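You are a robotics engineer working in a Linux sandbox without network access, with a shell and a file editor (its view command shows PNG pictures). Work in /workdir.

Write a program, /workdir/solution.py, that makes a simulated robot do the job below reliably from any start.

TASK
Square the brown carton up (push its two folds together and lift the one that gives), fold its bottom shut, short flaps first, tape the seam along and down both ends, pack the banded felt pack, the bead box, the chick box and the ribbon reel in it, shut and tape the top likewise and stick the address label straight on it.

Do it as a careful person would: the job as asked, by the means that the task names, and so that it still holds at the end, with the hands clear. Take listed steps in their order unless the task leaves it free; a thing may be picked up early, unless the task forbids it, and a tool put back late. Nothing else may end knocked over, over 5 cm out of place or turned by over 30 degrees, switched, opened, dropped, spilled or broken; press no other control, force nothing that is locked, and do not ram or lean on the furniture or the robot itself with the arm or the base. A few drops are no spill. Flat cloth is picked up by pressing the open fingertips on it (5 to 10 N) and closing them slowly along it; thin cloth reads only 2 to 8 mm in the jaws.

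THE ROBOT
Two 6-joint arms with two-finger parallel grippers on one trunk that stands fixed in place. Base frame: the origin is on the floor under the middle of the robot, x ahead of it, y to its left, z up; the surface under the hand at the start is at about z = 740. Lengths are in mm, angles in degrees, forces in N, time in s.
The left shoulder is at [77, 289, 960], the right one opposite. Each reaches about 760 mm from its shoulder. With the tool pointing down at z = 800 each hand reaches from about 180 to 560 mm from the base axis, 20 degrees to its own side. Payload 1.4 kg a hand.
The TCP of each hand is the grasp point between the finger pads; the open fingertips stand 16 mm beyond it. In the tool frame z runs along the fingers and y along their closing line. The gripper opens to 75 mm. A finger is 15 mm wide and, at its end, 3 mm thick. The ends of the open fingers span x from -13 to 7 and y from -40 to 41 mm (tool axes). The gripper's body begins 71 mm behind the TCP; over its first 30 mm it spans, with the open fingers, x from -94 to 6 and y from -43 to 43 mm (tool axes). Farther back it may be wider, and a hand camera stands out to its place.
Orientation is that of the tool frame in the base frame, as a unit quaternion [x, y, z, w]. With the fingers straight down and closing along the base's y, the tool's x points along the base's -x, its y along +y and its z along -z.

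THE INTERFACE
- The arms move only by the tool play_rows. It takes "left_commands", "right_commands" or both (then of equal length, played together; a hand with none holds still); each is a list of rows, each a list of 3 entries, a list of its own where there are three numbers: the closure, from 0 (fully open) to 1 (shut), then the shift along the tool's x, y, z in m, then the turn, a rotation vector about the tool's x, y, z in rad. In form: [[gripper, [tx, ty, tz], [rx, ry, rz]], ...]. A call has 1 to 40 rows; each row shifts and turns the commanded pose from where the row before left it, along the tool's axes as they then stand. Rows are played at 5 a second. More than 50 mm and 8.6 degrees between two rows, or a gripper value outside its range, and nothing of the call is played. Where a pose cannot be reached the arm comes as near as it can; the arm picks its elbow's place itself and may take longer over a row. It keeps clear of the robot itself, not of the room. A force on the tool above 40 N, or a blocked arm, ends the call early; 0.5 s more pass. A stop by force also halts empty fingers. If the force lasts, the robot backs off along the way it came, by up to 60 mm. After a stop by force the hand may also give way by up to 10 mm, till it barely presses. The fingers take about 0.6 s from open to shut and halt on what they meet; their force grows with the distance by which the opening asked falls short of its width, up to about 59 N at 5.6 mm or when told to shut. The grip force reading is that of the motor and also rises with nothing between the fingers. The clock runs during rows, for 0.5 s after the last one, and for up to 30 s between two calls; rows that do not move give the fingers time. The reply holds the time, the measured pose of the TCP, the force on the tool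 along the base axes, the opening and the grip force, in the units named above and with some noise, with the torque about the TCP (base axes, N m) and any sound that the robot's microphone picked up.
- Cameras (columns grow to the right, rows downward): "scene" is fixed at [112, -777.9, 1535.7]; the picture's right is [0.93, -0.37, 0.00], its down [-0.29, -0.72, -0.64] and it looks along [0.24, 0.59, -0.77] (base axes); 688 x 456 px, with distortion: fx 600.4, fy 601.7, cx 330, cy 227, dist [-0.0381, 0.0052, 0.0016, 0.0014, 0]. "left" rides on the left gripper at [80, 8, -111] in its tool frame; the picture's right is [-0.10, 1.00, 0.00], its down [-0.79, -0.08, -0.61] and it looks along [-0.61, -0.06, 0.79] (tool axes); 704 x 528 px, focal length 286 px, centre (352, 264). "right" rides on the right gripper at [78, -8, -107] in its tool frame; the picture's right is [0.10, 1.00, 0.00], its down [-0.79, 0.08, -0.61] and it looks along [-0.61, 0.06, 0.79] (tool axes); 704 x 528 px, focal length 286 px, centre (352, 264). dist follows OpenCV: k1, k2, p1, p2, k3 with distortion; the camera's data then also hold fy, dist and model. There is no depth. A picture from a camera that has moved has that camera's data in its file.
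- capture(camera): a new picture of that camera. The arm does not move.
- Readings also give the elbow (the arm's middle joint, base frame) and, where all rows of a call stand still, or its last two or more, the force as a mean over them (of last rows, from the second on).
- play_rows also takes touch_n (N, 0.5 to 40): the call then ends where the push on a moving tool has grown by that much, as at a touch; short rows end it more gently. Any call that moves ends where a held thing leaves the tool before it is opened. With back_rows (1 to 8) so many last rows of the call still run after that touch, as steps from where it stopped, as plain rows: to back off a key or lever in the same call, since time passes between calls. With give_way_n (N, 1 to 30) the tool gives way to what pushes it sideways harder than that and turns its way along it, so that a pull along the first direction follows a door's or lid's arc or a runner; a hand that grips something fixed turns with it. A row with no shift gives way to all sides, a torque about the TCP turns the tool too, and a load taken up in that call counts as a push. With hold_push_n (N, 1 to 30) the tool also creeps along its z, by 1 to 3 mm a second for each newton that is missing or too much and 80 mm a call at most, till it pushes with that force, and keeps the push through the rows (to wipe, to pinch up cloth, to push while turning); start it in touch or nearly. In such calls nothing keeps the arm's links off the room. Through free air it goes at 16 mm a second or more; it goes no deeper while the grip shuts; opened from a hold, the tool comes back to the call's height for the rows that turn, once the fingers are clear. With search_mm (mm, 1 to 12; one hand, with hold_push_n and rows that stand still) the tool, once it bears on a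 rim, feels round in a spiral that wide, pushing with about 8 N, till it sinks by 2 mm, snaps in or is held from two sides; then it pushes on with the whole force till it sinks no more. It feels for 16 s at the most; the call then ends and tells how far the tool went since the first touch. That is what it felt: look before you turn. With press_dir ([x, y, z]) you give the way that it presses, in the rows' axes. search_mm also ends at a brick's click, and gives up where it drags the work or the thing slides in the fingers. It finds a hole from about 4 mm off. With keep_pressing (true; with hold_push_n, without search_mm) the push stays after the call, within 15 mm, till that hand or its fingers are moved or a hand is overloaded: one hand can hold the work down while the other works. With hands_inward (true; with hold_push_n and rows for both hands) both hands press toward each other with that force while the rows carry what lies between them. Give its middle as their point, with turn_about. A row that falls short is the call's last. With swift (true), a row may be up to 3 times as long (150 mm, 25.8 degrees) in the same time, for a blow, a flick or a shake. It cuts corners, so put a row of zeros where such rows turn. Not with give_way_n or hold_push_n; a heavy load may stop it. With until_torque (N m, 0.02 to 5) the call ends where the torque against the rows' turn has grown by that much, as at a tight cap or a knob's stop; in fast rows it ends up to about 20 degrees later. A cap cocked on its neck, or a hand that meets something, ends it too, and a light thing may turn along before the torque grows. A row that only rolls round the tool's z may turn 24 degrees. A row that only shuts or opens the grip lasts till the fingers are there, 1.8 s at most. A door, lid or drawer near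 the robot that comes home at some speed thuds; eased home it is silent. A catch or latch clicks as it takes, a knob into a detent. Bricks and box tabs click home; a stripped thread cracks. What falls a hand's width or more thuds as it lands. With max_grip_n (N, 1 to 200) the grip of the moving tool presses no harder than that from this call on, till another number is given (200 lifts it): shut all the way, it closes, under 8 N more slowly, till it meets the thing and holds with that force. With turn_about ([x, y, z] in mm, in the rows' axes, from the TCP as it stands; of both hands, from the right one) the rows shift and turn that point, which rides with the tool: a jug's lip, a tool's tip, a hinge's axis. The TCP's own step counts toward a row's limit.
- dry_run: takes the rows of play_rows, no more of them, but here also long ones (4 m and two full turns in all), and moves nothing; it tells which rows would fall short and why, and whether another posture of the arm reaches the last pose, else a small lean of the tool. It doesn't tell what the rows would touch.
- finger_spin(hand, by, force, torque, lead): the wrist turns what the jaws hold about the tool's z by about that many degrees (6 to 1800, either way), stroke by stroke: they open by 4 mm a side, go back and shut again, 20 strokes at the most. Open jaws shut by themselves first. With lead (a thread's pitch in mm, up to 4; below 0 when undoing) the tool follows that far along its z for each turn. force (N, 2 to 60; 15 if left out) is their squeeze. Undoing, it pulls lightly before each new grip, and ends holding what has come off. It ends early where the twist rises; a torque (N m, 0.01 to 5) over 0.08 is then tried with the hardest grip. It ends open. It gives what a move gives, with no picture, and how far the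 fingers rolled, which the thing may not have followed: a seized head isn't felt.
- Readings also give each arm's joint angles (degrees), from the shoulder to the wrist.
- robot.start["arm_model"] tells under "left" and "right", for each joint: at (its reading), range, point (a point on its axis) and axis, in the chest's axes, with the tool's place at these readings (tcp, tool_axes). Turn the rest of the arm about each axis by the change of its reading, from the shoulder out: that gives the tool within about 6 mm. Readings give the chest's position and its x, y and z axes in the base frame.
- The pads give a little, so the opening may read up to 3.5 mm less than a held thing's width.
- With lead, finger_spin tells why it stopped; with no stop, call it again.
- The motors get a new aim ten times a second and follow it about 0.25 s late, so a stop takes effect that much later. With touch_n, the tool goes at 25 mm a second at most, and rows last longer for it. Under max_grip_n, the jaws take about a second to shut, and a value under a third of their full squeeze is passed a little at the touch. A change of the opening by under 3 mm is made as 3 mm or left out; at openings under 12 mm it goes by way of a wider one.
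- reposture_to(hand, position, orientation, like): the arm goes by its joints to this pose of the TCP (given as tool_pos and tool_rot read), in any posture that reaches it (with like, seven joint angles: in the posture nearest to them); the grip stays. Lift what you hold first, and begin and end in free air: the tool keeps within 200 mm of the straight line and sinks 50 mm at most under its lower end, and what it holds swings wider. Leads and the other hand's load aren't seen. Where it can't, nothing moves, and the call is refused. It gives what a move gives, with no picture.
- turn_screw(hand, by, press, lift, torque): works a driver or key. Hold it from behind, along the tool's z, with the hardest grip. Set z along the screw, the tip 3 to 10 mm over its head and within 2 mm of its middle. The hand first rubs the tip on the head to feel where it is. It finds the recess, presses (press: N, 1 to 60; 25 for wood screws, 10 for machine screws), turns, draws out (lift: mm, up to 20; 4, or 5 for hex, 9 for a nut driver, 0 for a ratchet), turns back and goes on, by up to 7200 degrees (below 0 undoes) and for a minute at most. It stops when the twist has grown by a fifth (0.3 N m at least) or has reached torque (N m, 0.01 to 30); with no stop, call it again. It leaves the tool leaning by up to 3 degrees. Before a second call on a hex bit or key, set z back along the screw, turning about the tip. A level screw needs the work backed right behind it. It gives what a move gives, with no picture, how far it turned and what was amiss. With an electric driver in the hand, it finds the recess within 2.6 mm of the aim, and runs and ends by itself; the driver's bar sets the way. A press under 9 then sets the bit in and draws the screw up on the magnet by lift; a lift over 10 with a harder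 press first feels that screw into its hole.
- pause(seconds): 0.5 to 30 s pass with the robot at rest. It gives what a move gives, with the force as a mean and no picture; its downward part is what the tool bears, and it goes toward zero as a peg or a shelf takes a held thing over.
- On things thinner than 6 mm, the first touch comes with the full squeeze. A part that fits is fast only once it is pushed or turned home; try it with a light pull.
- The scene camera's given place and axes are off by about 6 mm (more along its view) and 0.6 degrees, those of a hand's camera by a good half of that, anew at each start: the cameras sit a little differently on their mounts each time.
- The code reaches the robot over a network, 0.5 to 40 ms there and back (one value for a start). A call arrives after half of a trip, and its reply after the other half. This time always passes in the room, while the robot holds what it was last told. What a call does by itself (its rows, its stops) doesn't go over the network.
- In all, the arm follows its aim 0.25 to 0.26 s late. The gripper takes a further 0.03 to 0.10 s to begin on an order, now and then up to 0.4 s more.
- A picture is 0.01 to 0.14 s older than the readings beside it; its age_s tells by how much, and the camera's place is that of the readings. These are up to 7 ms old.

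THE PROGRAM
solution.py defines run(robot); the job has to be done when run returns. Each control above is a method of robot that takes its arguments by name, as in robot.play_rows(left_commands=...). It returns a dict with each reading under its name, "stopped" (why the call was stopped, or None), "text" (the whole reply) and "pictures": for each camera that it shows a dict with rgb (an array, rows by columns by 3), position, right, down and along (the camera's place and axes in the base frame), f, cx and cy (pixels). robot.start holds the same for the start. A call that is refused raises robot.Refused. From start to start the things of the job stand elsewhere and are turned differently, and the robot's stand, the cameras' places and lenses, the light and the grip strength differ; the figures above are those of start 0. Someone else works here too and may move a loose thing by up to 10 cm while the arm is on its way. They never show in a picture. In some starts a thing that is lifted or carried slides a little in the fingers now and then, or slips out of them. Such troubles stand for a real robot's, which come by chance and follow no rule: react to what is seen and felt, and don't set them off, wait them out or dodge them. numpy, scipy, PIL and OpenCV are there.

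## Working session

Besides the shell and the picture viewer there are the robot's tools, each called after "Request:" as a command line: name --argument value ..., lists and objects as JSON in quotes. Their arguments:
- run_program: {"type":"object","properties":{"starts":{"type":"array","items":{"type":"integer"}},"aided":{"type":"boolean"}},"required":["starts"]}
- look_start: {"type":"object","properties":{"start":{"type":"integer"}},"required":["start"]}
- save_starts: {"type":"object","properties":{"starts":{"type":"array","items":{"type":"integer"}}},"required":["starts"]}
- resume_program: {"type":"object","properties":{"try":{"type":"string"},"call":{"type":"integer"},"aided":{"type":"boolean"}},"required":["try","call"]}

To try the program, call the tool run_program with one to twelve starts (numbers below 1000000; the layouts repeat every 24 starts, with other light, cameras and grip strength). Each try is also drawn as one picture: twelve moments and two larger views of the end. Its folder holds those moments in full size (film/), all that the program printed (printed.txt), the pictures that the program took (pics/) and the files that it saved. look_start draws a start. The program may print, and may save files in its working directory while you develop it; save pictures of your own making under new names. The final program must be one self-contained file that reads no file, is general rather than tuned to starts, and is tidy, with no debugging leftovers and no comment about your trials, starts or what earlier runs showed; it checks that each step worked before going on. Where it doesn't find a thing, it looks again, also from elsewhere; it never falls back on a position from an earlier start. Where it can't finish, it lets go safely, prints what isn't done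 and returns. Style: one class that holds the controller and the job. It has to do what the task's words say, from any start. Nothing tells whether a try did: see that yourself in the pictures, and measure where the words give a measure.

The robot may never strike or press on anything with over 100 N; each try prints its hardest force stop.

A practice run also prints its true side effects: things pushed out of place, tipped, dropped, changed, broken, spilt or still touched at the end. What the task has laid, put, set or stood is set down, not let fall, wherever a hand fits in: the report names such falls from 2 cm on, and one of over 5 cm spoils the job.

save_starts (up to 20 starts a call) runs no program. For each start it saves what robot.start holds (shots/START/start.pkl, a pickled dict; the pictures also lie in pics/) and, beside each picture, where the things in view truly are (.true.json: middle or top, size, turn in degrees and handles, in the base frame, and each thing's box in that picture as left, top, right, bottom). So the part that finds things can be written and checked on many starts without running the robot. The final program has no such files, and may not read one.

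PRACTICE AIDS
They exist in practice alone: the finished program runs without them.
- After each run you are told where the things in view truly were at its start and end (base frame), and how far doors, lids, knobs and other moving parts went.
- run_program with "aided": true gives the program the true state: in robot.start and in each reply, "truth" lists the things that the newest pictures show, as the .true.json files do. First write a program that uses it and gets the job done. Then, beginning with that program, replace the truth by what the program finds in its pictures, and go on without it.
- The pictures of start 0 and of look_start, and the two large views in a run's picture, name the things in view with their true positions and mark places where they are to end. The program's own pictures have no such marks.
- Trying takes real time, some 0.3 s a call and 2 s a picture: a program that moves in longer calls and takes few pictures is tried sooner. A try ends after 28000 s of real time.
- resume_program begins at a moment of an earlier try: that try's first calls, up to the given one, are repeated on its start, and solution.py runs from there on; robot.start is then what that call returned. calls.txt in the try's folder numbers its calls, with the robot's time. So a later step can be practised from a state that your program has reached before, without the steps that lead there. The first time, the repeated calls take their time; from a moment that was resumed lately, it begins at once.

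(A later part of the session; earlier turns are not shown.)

View /workdir/runs/135_start34/i.png

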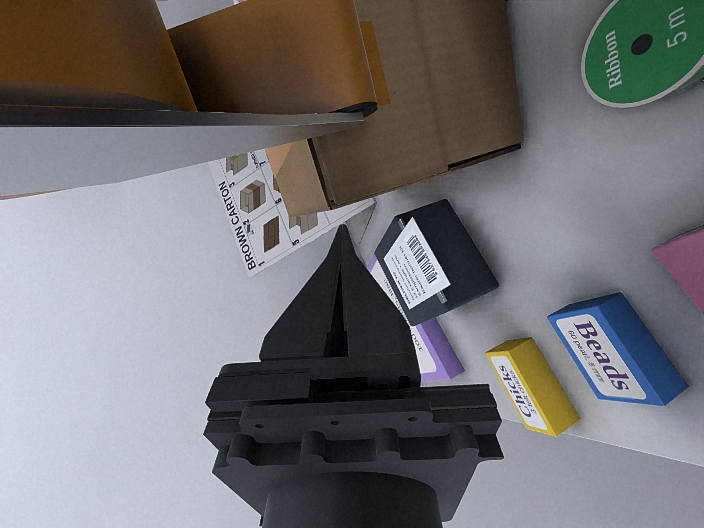

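```bash
cd /workdir; cat runs/135_start34/log.txt | tail -30 | cut -c1-170; python3 /tmp/wall.py 132 127 | cut -c1-200; cat /tmp/wall.py
```

```text
277 537.4 {'t': -60} at [122.8 -1.5 11.3] tau -60 yaw -0 [-1.4 2.0 6.0] None
278 538.1 {'t': -60, 'z': 10} at [123.0 -2.2 8.9] tau -60 yaw -0 [-1.9 1.6 5.4] None
279 539.6 {'z': 10} at [122.0 -1.2 7.7] tau -53 yaw -0 [-2.4 1.6 4.2] None
280 540.6 {'yaw': 5, 'z': 10} at [122.6 -0.8 7.9] tau -52 yaw -5 [-3.7 -0.1 3.5] None
281 541.3 {'yaw': 5, 'z': 7} at [122.8 -1.1 6.2] tau -52 yaw -5 [-4.2 -0.6 3.1] None
282 542.6 {'yaw': -5, 'z': 7} at [122.9 0.2 1.2] tau -53 yaw 3 [0.1 3.3 7.7] None
283 543.4 {'yaw': -5, 'z': 4} at [122.8 -0.2 0.5] tau -53 yaw 4 [-0.7 2.5 7.0] None
284 544.5 {'y': 7, 'z': 4} at [122.2 5.5 2.8] tau -52 yaw 0 [-2.7 1.0 4.8] rip
285 545.6 {'y': -8, 'z': 4} at [122.0 -3.8 -2.9] tau -52 yaw -0 [-3.4 -0.1 4.8] None
286 547.0 {'z': 20} at [121.7 0.8 11.9] tau -52 yaw -0 [-0.7 3.1 7.0] None
287 548.1 {'z': 32} at [121.4 2.5 22.2] tau -53 yaw -0 [-1.1 2.5 6.6] rip
288 549.0 {'z': 42} at [121.5 2.8 32.9] tau -52 yaw -0 [-1.7 1.7 6.0] None
289 550.1 {'z': 25} at [121.3 0.9 24.5] tau -53 yaw -0 [-3.4 -0.3 4.1] rip
290 551.3 {'z': 10} at [121.5 0.4 9.7] tau -53 yaw -0 [-3.5 -0.2 3.9] None
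291 552.2 {'z': -1} at [121.5 0.2 -1.9] tau -53 yaw -0 [-3.0 0.4 4.3] None
  !! 293  {'heard': 'snap'}
132 25 195 B .rr.r .S x [124 123 124 124] Fx [-3.8 -3.5] Fy 1 yaw -1 gun 0 rd -0
132 25 528 T .rr.S .S x [125 126 126 125] Fx [-4.0 -3.1] Fy 0 yaw -1 gun 0 rd -1
132 26 259 B .rr.r .S x [119 117 117 117] Fx [-4.7 -5.0] Fy -1 yaw 1 gun 0 rd 0
132 26 609 T .rr.S .S x [120 120 121 120] Fx [-3.8 -3.4] Fy 1 yaw -2 gun 0 rd -0
132 27 227 B r.r.r .S x [116 116 117 117] Fx [-3.2 -2.4] Fy 1 yaw 0 gun 3 rd -0
132 27 587 T .rr.S .S x [121 122 119 113] Fx [-3.3 -2.6] Fy 1 yaw -0 gun 2 rd 0
132 28 191 B .rr.r .S x [122 122 122 122] Fx [-3.4 -3.5] Fy 1 yaw -1 gun 2 rd 0
132 28 521 T .rr.S .S x [121 121 121 121] Fx [-4.0 -4.1] Fy 1 yaw -1 gun 2 rd 0
132 28 606 T .rr.S .S x [119 120 120 116] Fx [-4.7 -4.4] Fy 1 yaw -1 gun 2 rd 0
132 32 318 B r.... .S x [117 118 118 119] Fx [-3.6 -3.1] Fy -1 yaw -1 gun 2 rd -1
132 32 629 T .r... .S x [121 121 122 122] Fx [-4.6 -3.6] Fy -3 yaw -2 gun 2 rd -1
132 34 277 B .r... .S x [122 123 122 122] Fx [-3.0 -2.9] Fy 1 yaw 1 gun 1 rd -0
132 34 580 T .rr.S .S x [119 119 120 120] Fx [-3.5 -2.8] Fy 1 yaw -1 gun 1 rd -0
132 36 246 B r.r.r .S x [117 116 117 117] Fx [-6.4 -4.6] Fy -1 yaw 2 gun 1 rd 0
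132 39 251 B .rr.r .S x [123 123 121 118] Fx [-3.5 -3.3] Fy 1 yaw -0 gun 1 rd 0
132 39 582 T .r.rS .S x [121 122 122 122] Fx [-3.0 -2.6] Fy 0 yaw -0 gun 1 rd -1
132 42 247 B .r.rr .S x [115 114 114 115] Fx [-4.6 -3.5] Fy -0 yaw 1 gun 2 rd -0
132 42 604 T .rr.S .S x [117 117 118 118] Fx [-4.5 -3.9] Fy 0 yaw -0 gun 2 rd -0
132 43 227 B .rr.r .S x [122 122 122 121] Fx [-4.9 -4.1] Fy -0 yaw -1 gun 0 rd 0
132 43 538 T .rr.S .S x [124 124 124 125] Fx [-3.5 -3.2] Fy -0 yaw -1 gun 0 rd -0
132 45 525 T .rr.S .S x [120 120 120 120] Fx [-3.7 -4.0] Fy -1 yaw -1 gun 2 rd -1
132 46 284 B .rr.r .S x [118 119 119 119] Fx [-5.5 -4.8] Fy -2 yaw -1 gun 1 rd 0
132 46 579 T .rr.. .S x [120 121 122 122] Fx [-5.9 -5.1] Fy -4 yaw -1 gun 1 rd -0
127 24 219 B .rr.r .S x [120 121 121 122] Fx [-5.6 -4.2] Fy -1 yaw -1 gun 3 rd -0
127 24 528 T .rrrS .S x [120 121 121 121] Fx [-3.9 -3.4] Fy 2 yaw -0 gun 3 rd -0
127 29 208 B .r... .S x [119 119 119 120] Fx [-4.8 -3.7] Fy -1 yaw 0 gun 5 rd -0
127 29 281 B .rr.r .S x [117 117 117 117] Fx [-3.3 -3.6] Fy 1 yaw -1 gun 2 rd -0
127 30 288 B .rr.r .S x [119 119 120 120] Fx [-3.8 -4.0] Fy -0 yaw -1 gun 2 rd -0
127 30 663 T .r... .S x [121 122 122 122] Fx [-3.3 -3.0] Fy 1 yaw -1 gun 3 rd -0
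127 30 795 T .r.rS .S x [118 119 120 120] Fx [-4.1 -3.9] Fy -1 yaw 0 gun 2 rd -1
127 31 233 B .r.rr .S x [119 120 120 120] Fx [-4.4 -3.4] Fy -1 yaw -1 gun 3 rd -0
127 31 556 T .rr.S .S x [117 118 118 117] Fx [-4.2 -2.5] Fy 2 yaw 2 gun 3 rd -0
127 33 199 B .rr.r .S x [121 121 122 122] Fx [-4.4 -4.1] Fy -1 yaw -0 gun 2 rd 0
127 33 494 T .rr.S .S x [118 119 119 119] Fx [-3.9 -3.7] Fy 0 yaw -0 gun 1 rd 0
127 35 243 B .rr.r .S x [118 119 119 119] Fx [-4.0 -3.7] Fy 0 yaw -1 gun 1 rd 0
127 35 533 T .rrrS .S x [118 119 119 120] Fx [-4.0 -3.5] Fy 1 yaw -2 gun 1 rd -0
127 37 209 B r.r.. .S x [114 110 109 110] Fx [-3.7 -3.7] Fy 1 yaw 3 gun 1 rd 0
127 37 573 T .rr.S .S x [120 120 121 120] Fx [-3.4 -3.2] Fy 1 yaw -1 gun 1 rd -0
127 38 240 B .rr.r .S x [117 116 117 117] Fx [-4.7 -4.1] Fy -0 yaw -2 gun 2 rd -0
127 38 537 T .rr.S .S x [120 121 122 122] Fx [-3.9 -3.5] Fy -1 yaw -1 gun 2 rd -1
127 40 286 B .r... .S x [118 119 119 119] Fx [-4.5 -3.9] Fy -1 yaw -0 gun 3 rd -1
127 40 361 B .rr.r .S x [118 119 119 119] Fx [-4.2 -3.8] Fy -1 yaw -1 gun 7 rd -1
127 40 448 B .rr.r .S x [114 113 113 113] Fx [-4.6 -3.9] Fy 0 yaw 1 gun 3 rd -0
127 41 253 B .rr.r .S x [122 122 122 123] Fx [-4.2 -4.7] Fy -1 yaw -0 gun -0 rd 0
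127 41 574 T .r..S .S x [121 122 123 122] Fx [-2.4 -1.8] Fy 1 yaw -1 gun 1 rd -1
127 76 195 B .rr.r .S x [120 119 119 119] Fx [-3.4 -3.8] Fy 1 yaw 0 gun 2 rd 0
127 76 491 T .rr.S .S x [122 122 122 122] Fx [-3.1 -2.9] Fy 2 yaw -1 gun 2 rd 0
127 80 233 B .rr.r .S x [120 121 121 121] Fx [-3.6 -2.3] Fy -0 yaw -1 gun 2 rd -1
127 80 556 T .rr.S .S x [120 121 121 122] Fx [-3.9 -3.2] Fy -0 yaw -0 gun 2 rd -0
import sys; sys.path.insert(0,'/workdir')
from x3 import *
g=Dev(None,None,at=1)
for run in sys.argv[1:]:
  for d in sorted(glob.glob('/workdir/runs/%s_start*'%run)):
    rows=[]
    for c in sorted(int(os.path.basename(f)[:-3]) for f in glob.glob(d+'/state/*.pk')):
        st=pickle.load(open(d+'/state/%d.pk'%c,'rb'))
        if not st['held']['right'] or st['held']['right'][0]!='gun' or st['box'] is None: rows.append(None); continue
        g.__dict__.update(st); C,B=g.box; B=B*A(-1,-1,1); p,R=g.pose('right',None,g.gun_in_hand[0]); G=B.T@R@g.gun_in_hand[1]
        h=g.reading.get('heard') or ''; T=g.T; t=T.get('brown carton inside') or T.get('brown carton'); u=T.get('red tape gun')
        yaw=((t['yaw']-arctan(B[1,0],B[0,0])+90)%180-90) if t else np.nan
        gy=((u['yaw']-arctan(B[1,0],B[0,0])+90)%180-90) if u else np.nan
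        rows.append((c,B.T@(p-C),arctan(G[0,0],-G[2,0]),B.T@g.push('right',g.gun_in_hand[0]),'S' if 'snap' in h else 'r' if 'rip' in h else '.',C[2],yaw,gy,arctan(G[0,2],abs(G[1,2]))))
    for i in range(4,len(rows)-3):
        a=rows[i]; W=rows[i-4:i+3]
        if all(W) and a[1][0]>105 and a[1][2]<6 and 6<=rows[i-1][1][2]<21:
            print(run,d[-2:],a[0],'B' if a[5]>830 else 'T',''.join(r[4] for r in W[:5]),''.join(r[4] for r in W[5:]),'x',f0([r[1][0] for r in W[1:5]]),'Fx',f1([r[3][0] for r in W[2:4]]),'Fy %.0f'%W[3][3][1],'yaw %.0f gun %.0f rd %.0f'%W[3][6:9])
```

```bash
cd /workdir; cat > solution.py <<'E'
import sys; sys.path.insert(0,'/workdir')
from x3 import *
@guarded
def run(robot):
    g=Dev(robot,None,at=(132,276,34)); g.attempt=1; log_roll(g)
    lane=g.new_lane(); lane['force']=vec(-5.5,0,2); lane['shift']=vec(0,0,0); lane['heard']=['rip']
    g.roll(lane,ON_WALL,14,-52,-X,5.5)
    lane['shift'][1]=7
    for h in (20,14,-1): g.roll(lane,ON_WALL,h,-52,-X,5.5)
    g.cut_tape(lane); g.lift_off('left',50*Z); g.park('left'); g.lay_gun(); g.locate('carton'); inspect(g)
E
./fk.sh 2>&1 | tail -3; grep -n "ON_WALL =\|ON_WALL,.*=" src/2*.py src/10*
```

```text
282 542.5  125  -2 -37 at [89.3 -1.5 28.2] F [-1.5 2.0 -0.1] sh [0 0 0] None
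283 544.2  130   0 -40 at [129.5 -16.3 22.8] F [0.5 0.9 -1.8] sh [0 0 0] None
284 545.7  165  40 -40 at [165.4 -12.0 58.7] F [0.1 0.4 -2.0] sh [0 0 0] None
src/25_gun.py:5:ON_WALL, ON_TOP = OUTSIDE[0] + ROLLER, HALF_HEIGHT + CARD / 2 + ROLLER
```

Request:
resume_program --try "132_start34" --call 276 --aided true

```text
start 34: the program ran to its end; ended at 592 s after 25 calls; force stops 0; side effects: none; picture: runs/136_start34/film.png
truly, at the start (base frame, mm): brown carton middle [374.0, -277.0, 742.0], turned -98.0 degrees; banded felt pack middle [258.0, 103.0, 753.0], turned -178.0 degrees; brown carton inside top [333.0, -271.0, 818.0], turned -98.0 degrees; bead box middle [517.0, -132.0, 754.0], turned 26.0 degrees; chick box middle [393.0, -88.0, 757.0], turned -112.0 degrees; ribbon reel middle [366.0, 30.0, 752.0], turned -42.0 degrees; address label middle [488.0, 5.0, 815.0], turned -90.0 degrees; brown carton left wall middle [379.0, -242.0, 748.0], turned to 2.0 degrees (shut 90.0, open 0.0); brown carton left bottom flap middle [297.0, -231.0, 748.0], turned to 0.0 degrees (shut 90.0, open 0.0); brown carton front bottom flap middle [289.0, -265.0, 742.0], turned to 0.0 degrees (shut 90.0, open 0.0); brown carton left top flap middle [461.0, -253.0, 748.0], turned to 0.0 degrees (shut 90.0, open 0.0); brown carton back wall middle [354.0, -425.0, 751.0], turned to 178.0 degrees (shut 90.0, open 0.0); brown carton back bottom flap middle [269.0, -414.0, 751.0], turned to 0.0 degrees (shut 90.0, open 0.0); brown carton front top flap middle [460.0, -288.0, 742.0], turned to 0.0 degrees (shut 90.0, open 0.0); brown carton back top flap middle [440.0, -437.0, 751.0], turned to 0.0 degrees (shut 90.0, open 0.0); label feeder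 middle [514.0, 5.0, 777.0], turned -90.0 degrees
truly, at the end (base frame, mm): brown carton middle [381.0, -220.0, 864.0], turned -27.0 degrees; banded felt pack middle [258.0, 103.0, 753.0], turned -178.0 degrees; brown carton inside top [416.0, -152.0, 906.0], turned -27.0 degrees; bead box middle [382.0, 136.0, 754.0], turned 89.0 degrees; chick box middle [485.0, 166.0, 757.0], turned -91.0 degrees; ribbon reel middle [261.0, -12.0, 752.0], turned -116.0 degrees; address label middle [488.0, 5.0, 815.0], turned -90.0 degrees; brown carton back bottom flap middle [435.0, -118.0, 912.0], turned to 90.4 degrees (shut 90.0, open 0.0); brown carton left bottom flap middle [351.0, -118.0, 906.0], turned to 92.8 degrees (shut 90.0, open 0.0); brown carton back wall middle [453.0, -84.0, 864.0], turned to 90.7 degrees (shut 90.0, open 0.0); brown carton front bottom flap middle [398.0, -186.0, 912.0], turned to 90.5 degrees (shut 90.0, open 0.0); brown carton right bottom flap middle [482.0, -185.0, 905.0], turned to 94.2 degrees (shut 90.0, open 0.0); brown carton left wall middle [317.0, -101.0, 864.0], turned to 89.3 degrees (shut 90.0, open 0.0); brown carton right wall middle [516.0, -203.0, 864.0], turned to 89.3 degrees (shut 90.0, open 0.0); brown carton back top flap middle [452.0, -85.0, 778.0], turned to 1.3 degrees (shut 90.0, open 0.0); label feeder middle [514.0, 5.0, 777.0], turned -90.0 degrees
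truly, parts that move: brown carton left wall turns from 90 (shut) to 0 (open) degrees: 2 at the start, 2 to 89.3 on the way, 89.3 at the end; brown carton left bottom flap turns from 90 (shut) to 0 (open) degrees: 0 at the start, 0 to 93.5 on the way, 92.8 at the end; brown carton front bottom flap turns from 90 (shut) to 0 (open) degrees: 0 at the start, 0 to 90.5 on the way, 90.5 at the end; brown carton left top flap turns from 90 (shut) to 0 (open) degrees: 0 at the start, 0 to 0 on the way, -0 at the end; brown carton back wall turns from 90 (shut) to 0 (open) degrees: 178 at the start, 90.7 to 178 on the way, 90.7 at the end; brown carton back bottom flap turns from 90 (shut) to 0 (open) degrees: 0 at the start, 0 to 90.5 on the way, 90.4 at the end; brown carton front top flap turns from 90 (shut) to 0 (open) degrees: 0 at the start, 0 to 0.3 on the way, 0.3 at the end; brown carton back top flap turns from 90 (shut) to 0 (open) degrees: 0 at the start, 0 to 1.3 on the way, 1.3 at the end
```

```bash
cd /workdir; cat runs/136_start34/log.txt | head -20 | cut -c1-170
```

```text
277 536.8  125  14 -52 at [119.1 1.3 14.5] F [-6.4 -1.1 1.2] sh [-0 0 0] None
278 537.7  125  20 -52 at [119.8 2.9 20.4] F [-3.5 0.9 2.9] sh [0 7 0] None
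279 538.7  125  14 -52 at [114.0 7.5 21.6] F [-5.1 0.9 1.9] sh [-5 7 0] None
280 540.0  125  -1 -52 at [113.7 5.4 5.3] F [-7.4 -1.1 -0.1] sh [-6 7 0] None
281 541.6  125  -1 -44 at [114.2 6.0 -3.0] F [-1.5 0.9 1.9] sh [-6 7 0] None
  !! 282  {'heard': 'snap'}
282 543.4  125  -2 -37 at [115.2 5.3 -2.1] F [-2.2 2.8 3.6] sh [-6 7 0] snap
283 544.9  130   0 -40 at [117.8 11.5 3.1] F [-0.7 1.0 1.9] sh [-6 7 0] None
284 546.4  165  40 -40 at [145.0 13.9 41.2] F [1.3 3.0 3.4] sh [-6 7 0] None
293 572.9    fit carton 2 x1 0.97 [419 -141 3 0 90 90 90 90 -1 -2 2 -2] d [2 -4 3]
293 572.9 BOX [417 -152 864] az153  bbf:90 btf:1 fbf:90 lbf:93 rbf:94 rw:89
```

View /workdir/runs/136_start34/i.png

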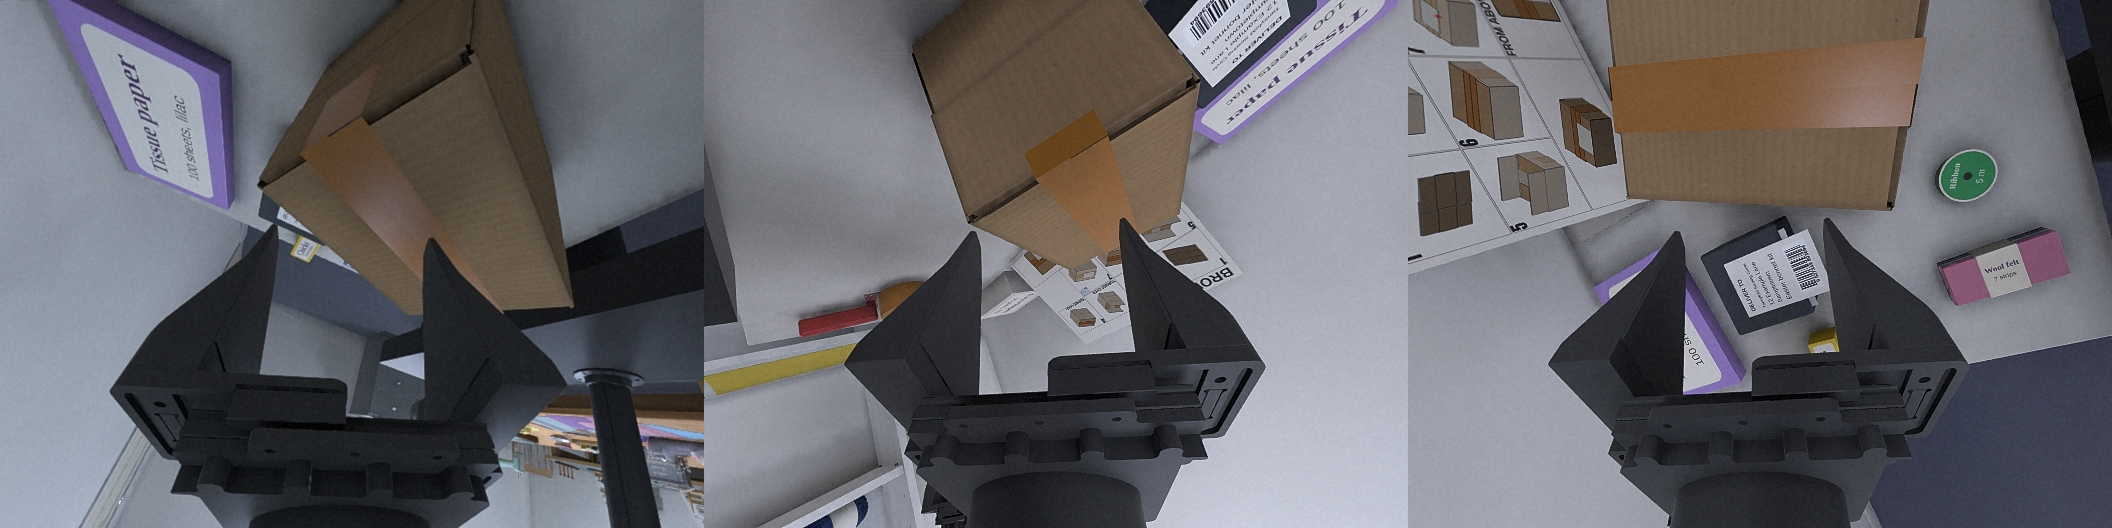

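```bash
cd /workdir; cat > solution.py <<'E'
import sys; sys.path.insert(0,'/workdir')
from x3 import *
@guarded
def run(robot):
    g=Dev(robot,None,at=(132,276,34)); g.attempt=1
    lane=g.new_lane(); c,B=lane['box']; a0=g.aim['right'].copy()
    def A_(y=0,z=14,t=-52,yaw=0,p=0,x=0): return g.gun_aim(c+B@vec(122+x,y,z),B@turn(Z,yaw)@rolling(t),B@vec(-p,0,0))
    def r(**k):
        g.play({'right':[a0+A_(**k)-A_()]},mm=6); p,R=g.pose('right',None,g.gun_in_hand[0]); G=B.T@R@g.gun_in_hand[1]
        g.say(k,'at',f1(B.T@(p-c)),'tau %.0f yaw %.0f'%(arctan(G[0,0],-G[2,0]),arctan(G[0,2],abs(G[1,2]))),f1(B.T@g.push('right',g.gun_in_hand[0])),g.reading['heard'])
    for y in (3,6,9): r(y=y)
    for z in (9,4,-1): r(y=8,z=z)
    lane['force']=vec(-4,0,2); lane['shift']=vec(-1,6,0); lane['heard']=['rip']
    g.cut_tape(lane); g.lift_off('left',50*Z); g.park('left'); g.lay_gun(); g.locate('carton'); inspect(g)
E
```

```text
(no output)
```

Request:
resume_program --try "132_start34" --call 276 --aided true

```text
start 34: the program ran to its end; ended at 592 s after 28 calls; force stops 0; side effects: none; picture: runs/137_start34/film.png
truly, at the start (base frame, mm): brown carton middle [374.0, -277.0, 742.0], turned -98.0 degrees; banded felt pack middle [258.0, 103.0, 753.0], turned -178.0 degrees; brown carton inside top [333.0, -271.0, 818.0], turned -98.0 degrees; bead box middle [517.0, -132.0, 754.0], turned 26.0 degrees; chick box middle [393.0, -88.0, 757.0], turned -112.0 degrees; ribbon reel middle [366.0, 30.0, 752.0], turned -42.0 degrees; address label middle [488.0, 5.0, 815.0], turned -90.0 degrees; brown carton left wall middle [379.0, -242.0, 748.0], turned to 2.0 degrees (shut 90.0, open 0.0); brown carton left bottom flap middle [297.0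, -231.0, 748.0], turned to 0.0 degrees (shut 90.0, open 0.0); brown carton front bottom flap middle [289.0, -265.0, 742.0], turned to 0.0 degrees (shut 90.0, open 0.0); brown carton left top flap middle [461.0, -253.0, 748.0], turned to 0.0 degrees (shut 90.0, open 0.0); brown carton back wall middle [354.0, -425.0, 751.0], turned to 178.0 degrees (shut 90.0, open 0.0); brown carton back bottom flap middle [269.0, -414.0, 751.0], turned to 0.0 degrees (shut 90.0, open 0.0); brown carton front top flap middle [460.0, -288.0, 742.0], turned to 0.0 degrees (shut 90.0, open 0.0); brown carton back top flap middle [440.0, -437.0, 751.0], turned to 0.0 degrees (shut 90.0, open 0.0); label feeder middle [514.0, 5.0, 777.0], turned -90.0 degrees
truly, at the end (base frame, mm): brown carton middle [371.0, -217.0, 864.0], turned -30.0 degrees; banded felt pack middle [258.0, 103.0, 753.0], turned -178.0 degrees; brown carton inside top [410.0, -150.0, 906.0], turned -30.0 degrees; bead box middle [382.0, 136.0, 754.0], turned 89.0 degrees; chick box middle [485.0, 166.0, 757.0], turned -91.0 degrees; ribbon reel middle [261.0, -12.0, 752.0], turned -116.0 degrees; address label middle [488.0, 5.0, 815.0], turned -90.0 degrees; brown carton back bottom flap middle [431.0, -118.0, 912.0], turned to 90.4 degrees (shut 90.0, open 0.0); brown carton left bottom flap middle [346.0, -114.0, 906.0], turned to 92.7 degrees (shut 90.0, open 0.0); brown carton back wall middle [450.0, -85.0, 864.0], turned to 90.7 degrees (shut 90.0, open 0.0); brown carton front bottom flap middle [390.0, -184.0, 912.0], turned to 90.5 degrees (shut 90.0, open 0.0); brown carton right bottom flap middle [475.0, -187.0, 905.0], turned to 94.3 degrees (shut 90.0, open 0.0); brown carton left wall middle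 [314.0, -95.0, 864.0], turned to 89.3 degrees (shut 90.0, open 0.0); brown carton right wall middle [507.0, -207.0, 864.0], turned to 89.3 degrees (shut 90.0, open 0.0); brown carton back top flap middle [449.0, -85.0, 778.0], turned to 1.1 degrees (shut 90.0, open 0.0); brown carton left top flap middle [314.0, -95.0, 782.0], turned to -0.0 degrees (shut 90.0, open 0.0)
truly, parts that move: brown carton left wall turns from 90 (shut) to 0 (open) degrees: 2 at the start, 2 to 89.3 on the way, 89.3 at the end; brown carton left bottom flap turns from 90 (shut) to 0 (open) degrees: 0 at the start, 0 to 93.5 on the way, 92.7 at the end; brown carton front bottom flap turns from 90 (shut) to 0 (open) degrees: 0 at the start, 0 to 90.5 on the way, 90.5 at the end; brown carton left top flap turns from 90 (shut) to 0 (open) degrees: 0 at the start, 0 to 0 on the way, -0 at the end; brown carton back wall turns from 90 (shut) to 0 (open) degrees: 178 at the start, 90.7 to 178 on the way, 90.7 at the end; brown carton back bottom flap turns from 90 (shut) to 0 (open) degrees: 0 at the start, 0 to 90.5 on the way, 90.4 at the end; brown carton front top flap turns from 90 (shut) to 0 (open) degrees: 0 at the start, 0 to 0.4 on the way, 0.4 at the end; brown carton back top flap turns from 90 (shut) to 0 (open) degrees: 0 at the start, 0 to 1.1 on the way, 1.1 at the end
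```

```bash
cd /workdir; cat runs/137_start34/log.txt | head -20 | cut -c1-170; python3 tp.py 132 34 255 277 | cut -c1-170; python3 -c "
import cv2; a=cv2.imread('runs/137_start34/i.png'); cv2.imwrite('v/o.png',a[:330,704:1408])"
```

```text
277 536.4 {'y': 3} at [122.5 0.8 12.0] tau -52 yaw -0 [-1.8 2.2 5.4] None
278 537.1 {'y': 6} at [122.4 2.4 11.6] tau -52 yaw -1 [-0.5 3.9 6.5] rip
279 537.9 {'y': 9} at [122.5 6.8 12.2] tau -52 yaw -1 [-1.4 2.4 5.8] None
280 538.6 {'y': 8, 'z': 9} at [122.4 7.0 9.6] tau -52 yaw -0 [-3.0 0.4 4.5] rip
281 539.3 {'y': 8, 'z': 4} at [122.2 6.9 4.5] tau -52 yaw -0 [-2.8 0.7 4.7] None
282 540.0 {'y': 8, 'z': -1} at [122.2 6.8 -1.1] tau -52 yaw -0 [-2.4 1.1 4.9] None
  !! 284  {'heard': 'snap'}
296 574.7    fit carton 2 x1 0.97 [412 -141 0 0 90 90 90 90 -2 -2 2 -3] d [-5 -4 0]
296 574.7 BOX [410 -151 864] az150  bbf:90 btf:1 fbf:90 lbf:93 rbf:94 rw:89
255 497 roller [-101 1 60] tau-2 lean0 F [-1 0 3] m29 L [9 -2 42] [-1 -1 -14] w21.9  
256 498 roller [-100 1 58] tau-3 lean0 F [-1 0 -1] m30 L [9 -1 42] [-1 -1 -14] w21.9 rip 
257 500 roller [-98 2 58] tau-4 lean0 F [-0 -0 -3] m31 L [9 -1 42] [-1 -1 -13] w21.9  
258 501 roller [-92 0 57] tau-5 lean0 F [1 -0 -5] m32 L [9 -1 42] [-1 -1 -13] w21.9  
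259 504 roller [-91 0 57] tau-5 lean-0 F [1 -0 -5] m32 L [58 -0 100] [1 -1 1] w21.9  
260 508 roller [-91 -0 57] tau-5 lean-0 F [1 -0 -5] m32 L [336 -436 162] [0 0 0] w21.9  
261 510 roller [-50 -2 58] tau-11 lean-1 F [0 1 -5] m38 L [337 -436 161] [0 1 0] w21.9 rip, rip 
262 512 roller [-25 -1 58] tau-22 lean0 F [1 0 -4] m48 L [337 -436 161] [0 1 0] w21.9 rip 
263 514 roller [3 1 58] tau-32 lean0 F [1 1 -4] m37 L [337 -436 161] [0 1 0] w21.9 rip 
264 516 roller [33 0 57] tau-42 lean0 F [2 1 -4] m29 L [337 -436 161] [0 0 0] w21.9 rip, rip 
265 518 roller [65 -1 58] tau-50 lean-0 F [3 2 -4] m24 L [337 -436 161] [0 1 0] w21.9 rip 
266 520 roller [88 1 58] tau-52 lean0 F [3 1 -4] m24 L [337 -436 161] [0 1 0] w21.9 rip 
267 523 roller [88 1 58] tau-52 lean0 F [3 1 -4] m24 L [-0 -57 97] [-0 1 -1] w21.9  
268 527 roller [89 1 58] tau-52 lean0 F [3 1 -4] m24 L [6 -59 40] [0 -0 -13] w21.9  
269 528 roller [94 2 58] tau-53 lean0 F [4 2 -2] m24 L [6 -59 40] [0 -0 -13] w21.9  
270 529 roller [99 1 59] tau-53 lean-0 F [6 4 2] m26 L [6 -59 40] [0 -0 -13] w21.9 rip 
271 530 roller [113 4 60] tau-53 lean1 F [3 3 3] m27 L [6 -59 40] [0 -0 -13] w21.9  
272 531 roller [125 3 48] tau-53 lean1 F [2 2 4] m26 L [6 -59 40] [0 -0 -13] w21.9  
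273 532 roller [123 4 40] tau-52 lean1 F [-2 -1 3] m24 L [6 -59 40] [0 -0 -13] w21.9  
274 533 roller [122 1 36] tau-52 lean0 F [-5 -2 3] m23 L [6 -59 40] [0 -0 -13] w21.9 rip 
275 534 roller [123 -0 23] tau-52 lean-0 F [-3 -0 4] m21 L [6 -59 40] [0 -0 -13] w21.9  
276 536 roller [122 -1 13] tau-52 lean-0 F [-3 1 5] m19 L [6 -59 40] [0 -0 -13] w21.9  
277 537 roller [122 -0 -1] tau-52 lean-0 F [-4 0 5] m16 L [6 -59 40] [0 -0 -13] w21.9  
```

View /workdir/v/o.png

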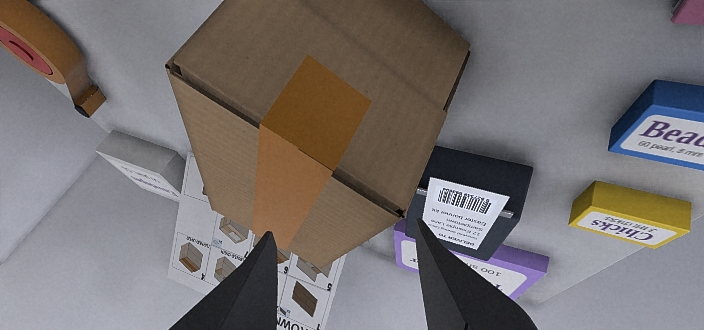

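```bash
cd /workdir; cat > /tmp/up.py <<'E'
import sys; sys.path.insert(0,'/workdir')
from x3 import *
g=Dev(None,None,at=1)
for run in sys.argv[1:]:
  for d in sorted(glob.glob('/workdir/runs/%s_start*'%run)):
    out=[]
    for c in sorted(int(os.path.basename(f)[:-3]) for f in glob.glob(d+'/state/*.pk')):
        st=pickle.load(open(d+'/state/%d.pk'%c,'rb'))
        ok=st['held']['right'] and st['held']['right'][0]=='gun' and st['box'] is not None
        if ok:
            g.__dict__.update(st); C,B=g.box; B=B*A(-1,-1,1); p,R=g.pose('right',None,g.gun_in_hand[0]); p=B.T@(p-C)
            ok=-140<p[0]<-108 and abs(p[1])<20 and -20<p[2]<66
        if ok:
            h=g.reading.get('heard') or ''; out.append('%d%s'%(p[2],''.join(w[0] for w in re.findall('rip|snap',h)).replace('s','S'))); k=c; z=C[2]
        elif out:
            if len(out)>4: print(run,d[-2:],k,'B' if z>830 else 'T',' '.join(out))
            out=[]
E
python3 /tmp/up.py 132 127
```

```text
132 25 170 B -4 -4 -3 -4 -3 -3 -3 9r 29 44r 53 59 59
132 25 503 T -4 -4 -3 -3r -3 7Sr 29r 42 53 57 61
132 26 234 B -4 -4 -4 -4 -3 -3 -3 8r 26r 46r 59 60 59
132 26 584 T -5 -5 -3 -2rSrSr -1 7Sr 29r 41 54 57 60
132 27 201 B -3 -3 -2 -2r -2 8r 26 44r 52 57 59
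132 27 561 T -10 -4 -4 -3 -3r -2Sr 8r 28r 44 55r 57 57
132 28 166 B -4 -4 -4 -3 -4 -3 -3 8r 28 43r 56 59 59
132 28 496 T -5 -5 -2r -1 -1 6Sr 29r 43 52 56 62
132 28 581 T -5 -5 -2 -2r -2 7Sr 27r 43r 53 57 61
132 32 209 B -5 -5 -3 -3 -3 -2 -2 6 27 46
132 32 293 B -4 -4 -2 -2r -3 4 27r 49 56 56 56
132 32 604 T -2 -2 -2 -1r -1 6 30r 42 52 55 61
132 34 252 B -3 -3 -2 -2r -2 7 30r 42 52 57 60
132 34 554 T -3 -3 -2 -3rSr -2 8r 27r 44 52 56 60
132 36 221 B -3 -3 -4 -4 -2 -2 -2 7r 26r 44r 53 60 61
132 39 225 B -4 -4 -4 -3 -3 -3 -3 7r 28r 44r 56 60 59
132 39 557 T -11 -5 -5 -1 -2rSr -1Sr 7 28r 42 54 57 59
132 42 221 B -6 -6 -3 -3 -3 -3 -2 6r 27r 45r 56 58 60
132 42 578 T -4 -4 -2 -1r -1 8Sr 27r 41r 51 56 65
132 43 202 B -4 -4 -5 -3 -3 -2 -3 5r 30r 45 56 59 59
132 43 513 T -5 -5 0 -1r -1 7Sr 30 39r 49 57 63
132 45 190 B -4 -4 -2 -2r -2 6r 27r 52
132 45 500 T -5 -5 -2 -2r -3 8r 28r 42 53 56 61
132 46 259 B -3 -3 -2 -3 -3 -3 -3 6r 27r 44r 55 58 60
132 46 554 T -10 -5 -5 -2 -1r -1Sr 8 26r 43r 54 58 59
127 24 195 B -5 -5 -1r -2 -2 6r 25 42r 55 58 58 65
127 24 503 T -5 -5 -3 -3r -3 11Sr 29r 40 52 57 62
127 29 183 B -3 -3 -5 -4 -3 -4 -3r 10r 28r 46r 54 57 57
127 29 257 B -4 -4 -2 -3r -2 5 28r 45 56r 57 57 62
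127 30 263 B -4 -4 -1 -2 -2 -2 -2 5r 27r 43r 54 58 58
127 30 638 T -4 -4 -3 -3 -2 -2 -2 6rSr 27r 43r 55 58 61
127 30 770 T -5 -5 -1 -1r -1 7Sr 29 43r 53 55 59
127 31 208 B -4 -4 -3 -3r -4 8r 28r 46 57r 57 55
127 31 531 T -3 -3 -3 -3rSr -3 8r 28r 43 53 57 58
127 33 172 B -11 -3 -3 -3 -3 -3 -3 -2 7r 28r 41 56
127 33 469 T -5 -5 -4r -4Sr -3 9r 30r 48r 53 54 57
127 35 218 B -4 -4 -3 -3 -2 -3 -3 6r 29r 43 55 58 58
127 35 508 T -6 -6 -2 -2r -2 7Sr 29r 43 54 56 61
127 37 185 B -4 -4 -3 -3r -4 8r 28r 41 55 57 58 63
127 37 481 T -4 -4 -4r -3 -2 10Sr 26 43r 52 57 61
127 37 548 T -6 -6 -3 -2r -2 9Sr 28 42r 52 57 61
127 38 215 B -10 -4 -4 -4 -3 -3 -3 -3 7r 30rr 44 56 58 59
127 38 512 T -3 -3 -3r -3 -2 9r 28r 46 52 56 59
127 40 219 B -12 -4 -4 -3 -3 -4 -4 -3 9 28 43 56 55 55
127 40 262 B -4 -4 -3 -4 -4 -4 -4 10r 27r 43 56 59 58 64
127 40 336 B -3 -3 -3 -4 -4 -4 -4 9r 29 48r 54 59 60
127 40 424 B -5 -5 -3 -3 -4 -3 -4 8r 28rr 43 55 59 59 63
127 41 228 B -2 -2 -2 -2 -2 -2 -2 7r 26r 43r 53 59 59
127 41 549 T -5 -5 -4 -4r -2 8Sr 28r 42 53 57 62
127 76 170 B -4 -4 -2 -2 -2 -2 -2 6r 29r 41 55 58 57
127 76 463 T -4 -4 -3 -3r -3 7Sr 29r 43 52 56 62
127 80 208 B -4 -4 -3 -2r -3 7r 28r 43 55 56 57
127 80 531 T -4 -4 -2 -2r -2 7r 28r 44 54r 56 58
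```

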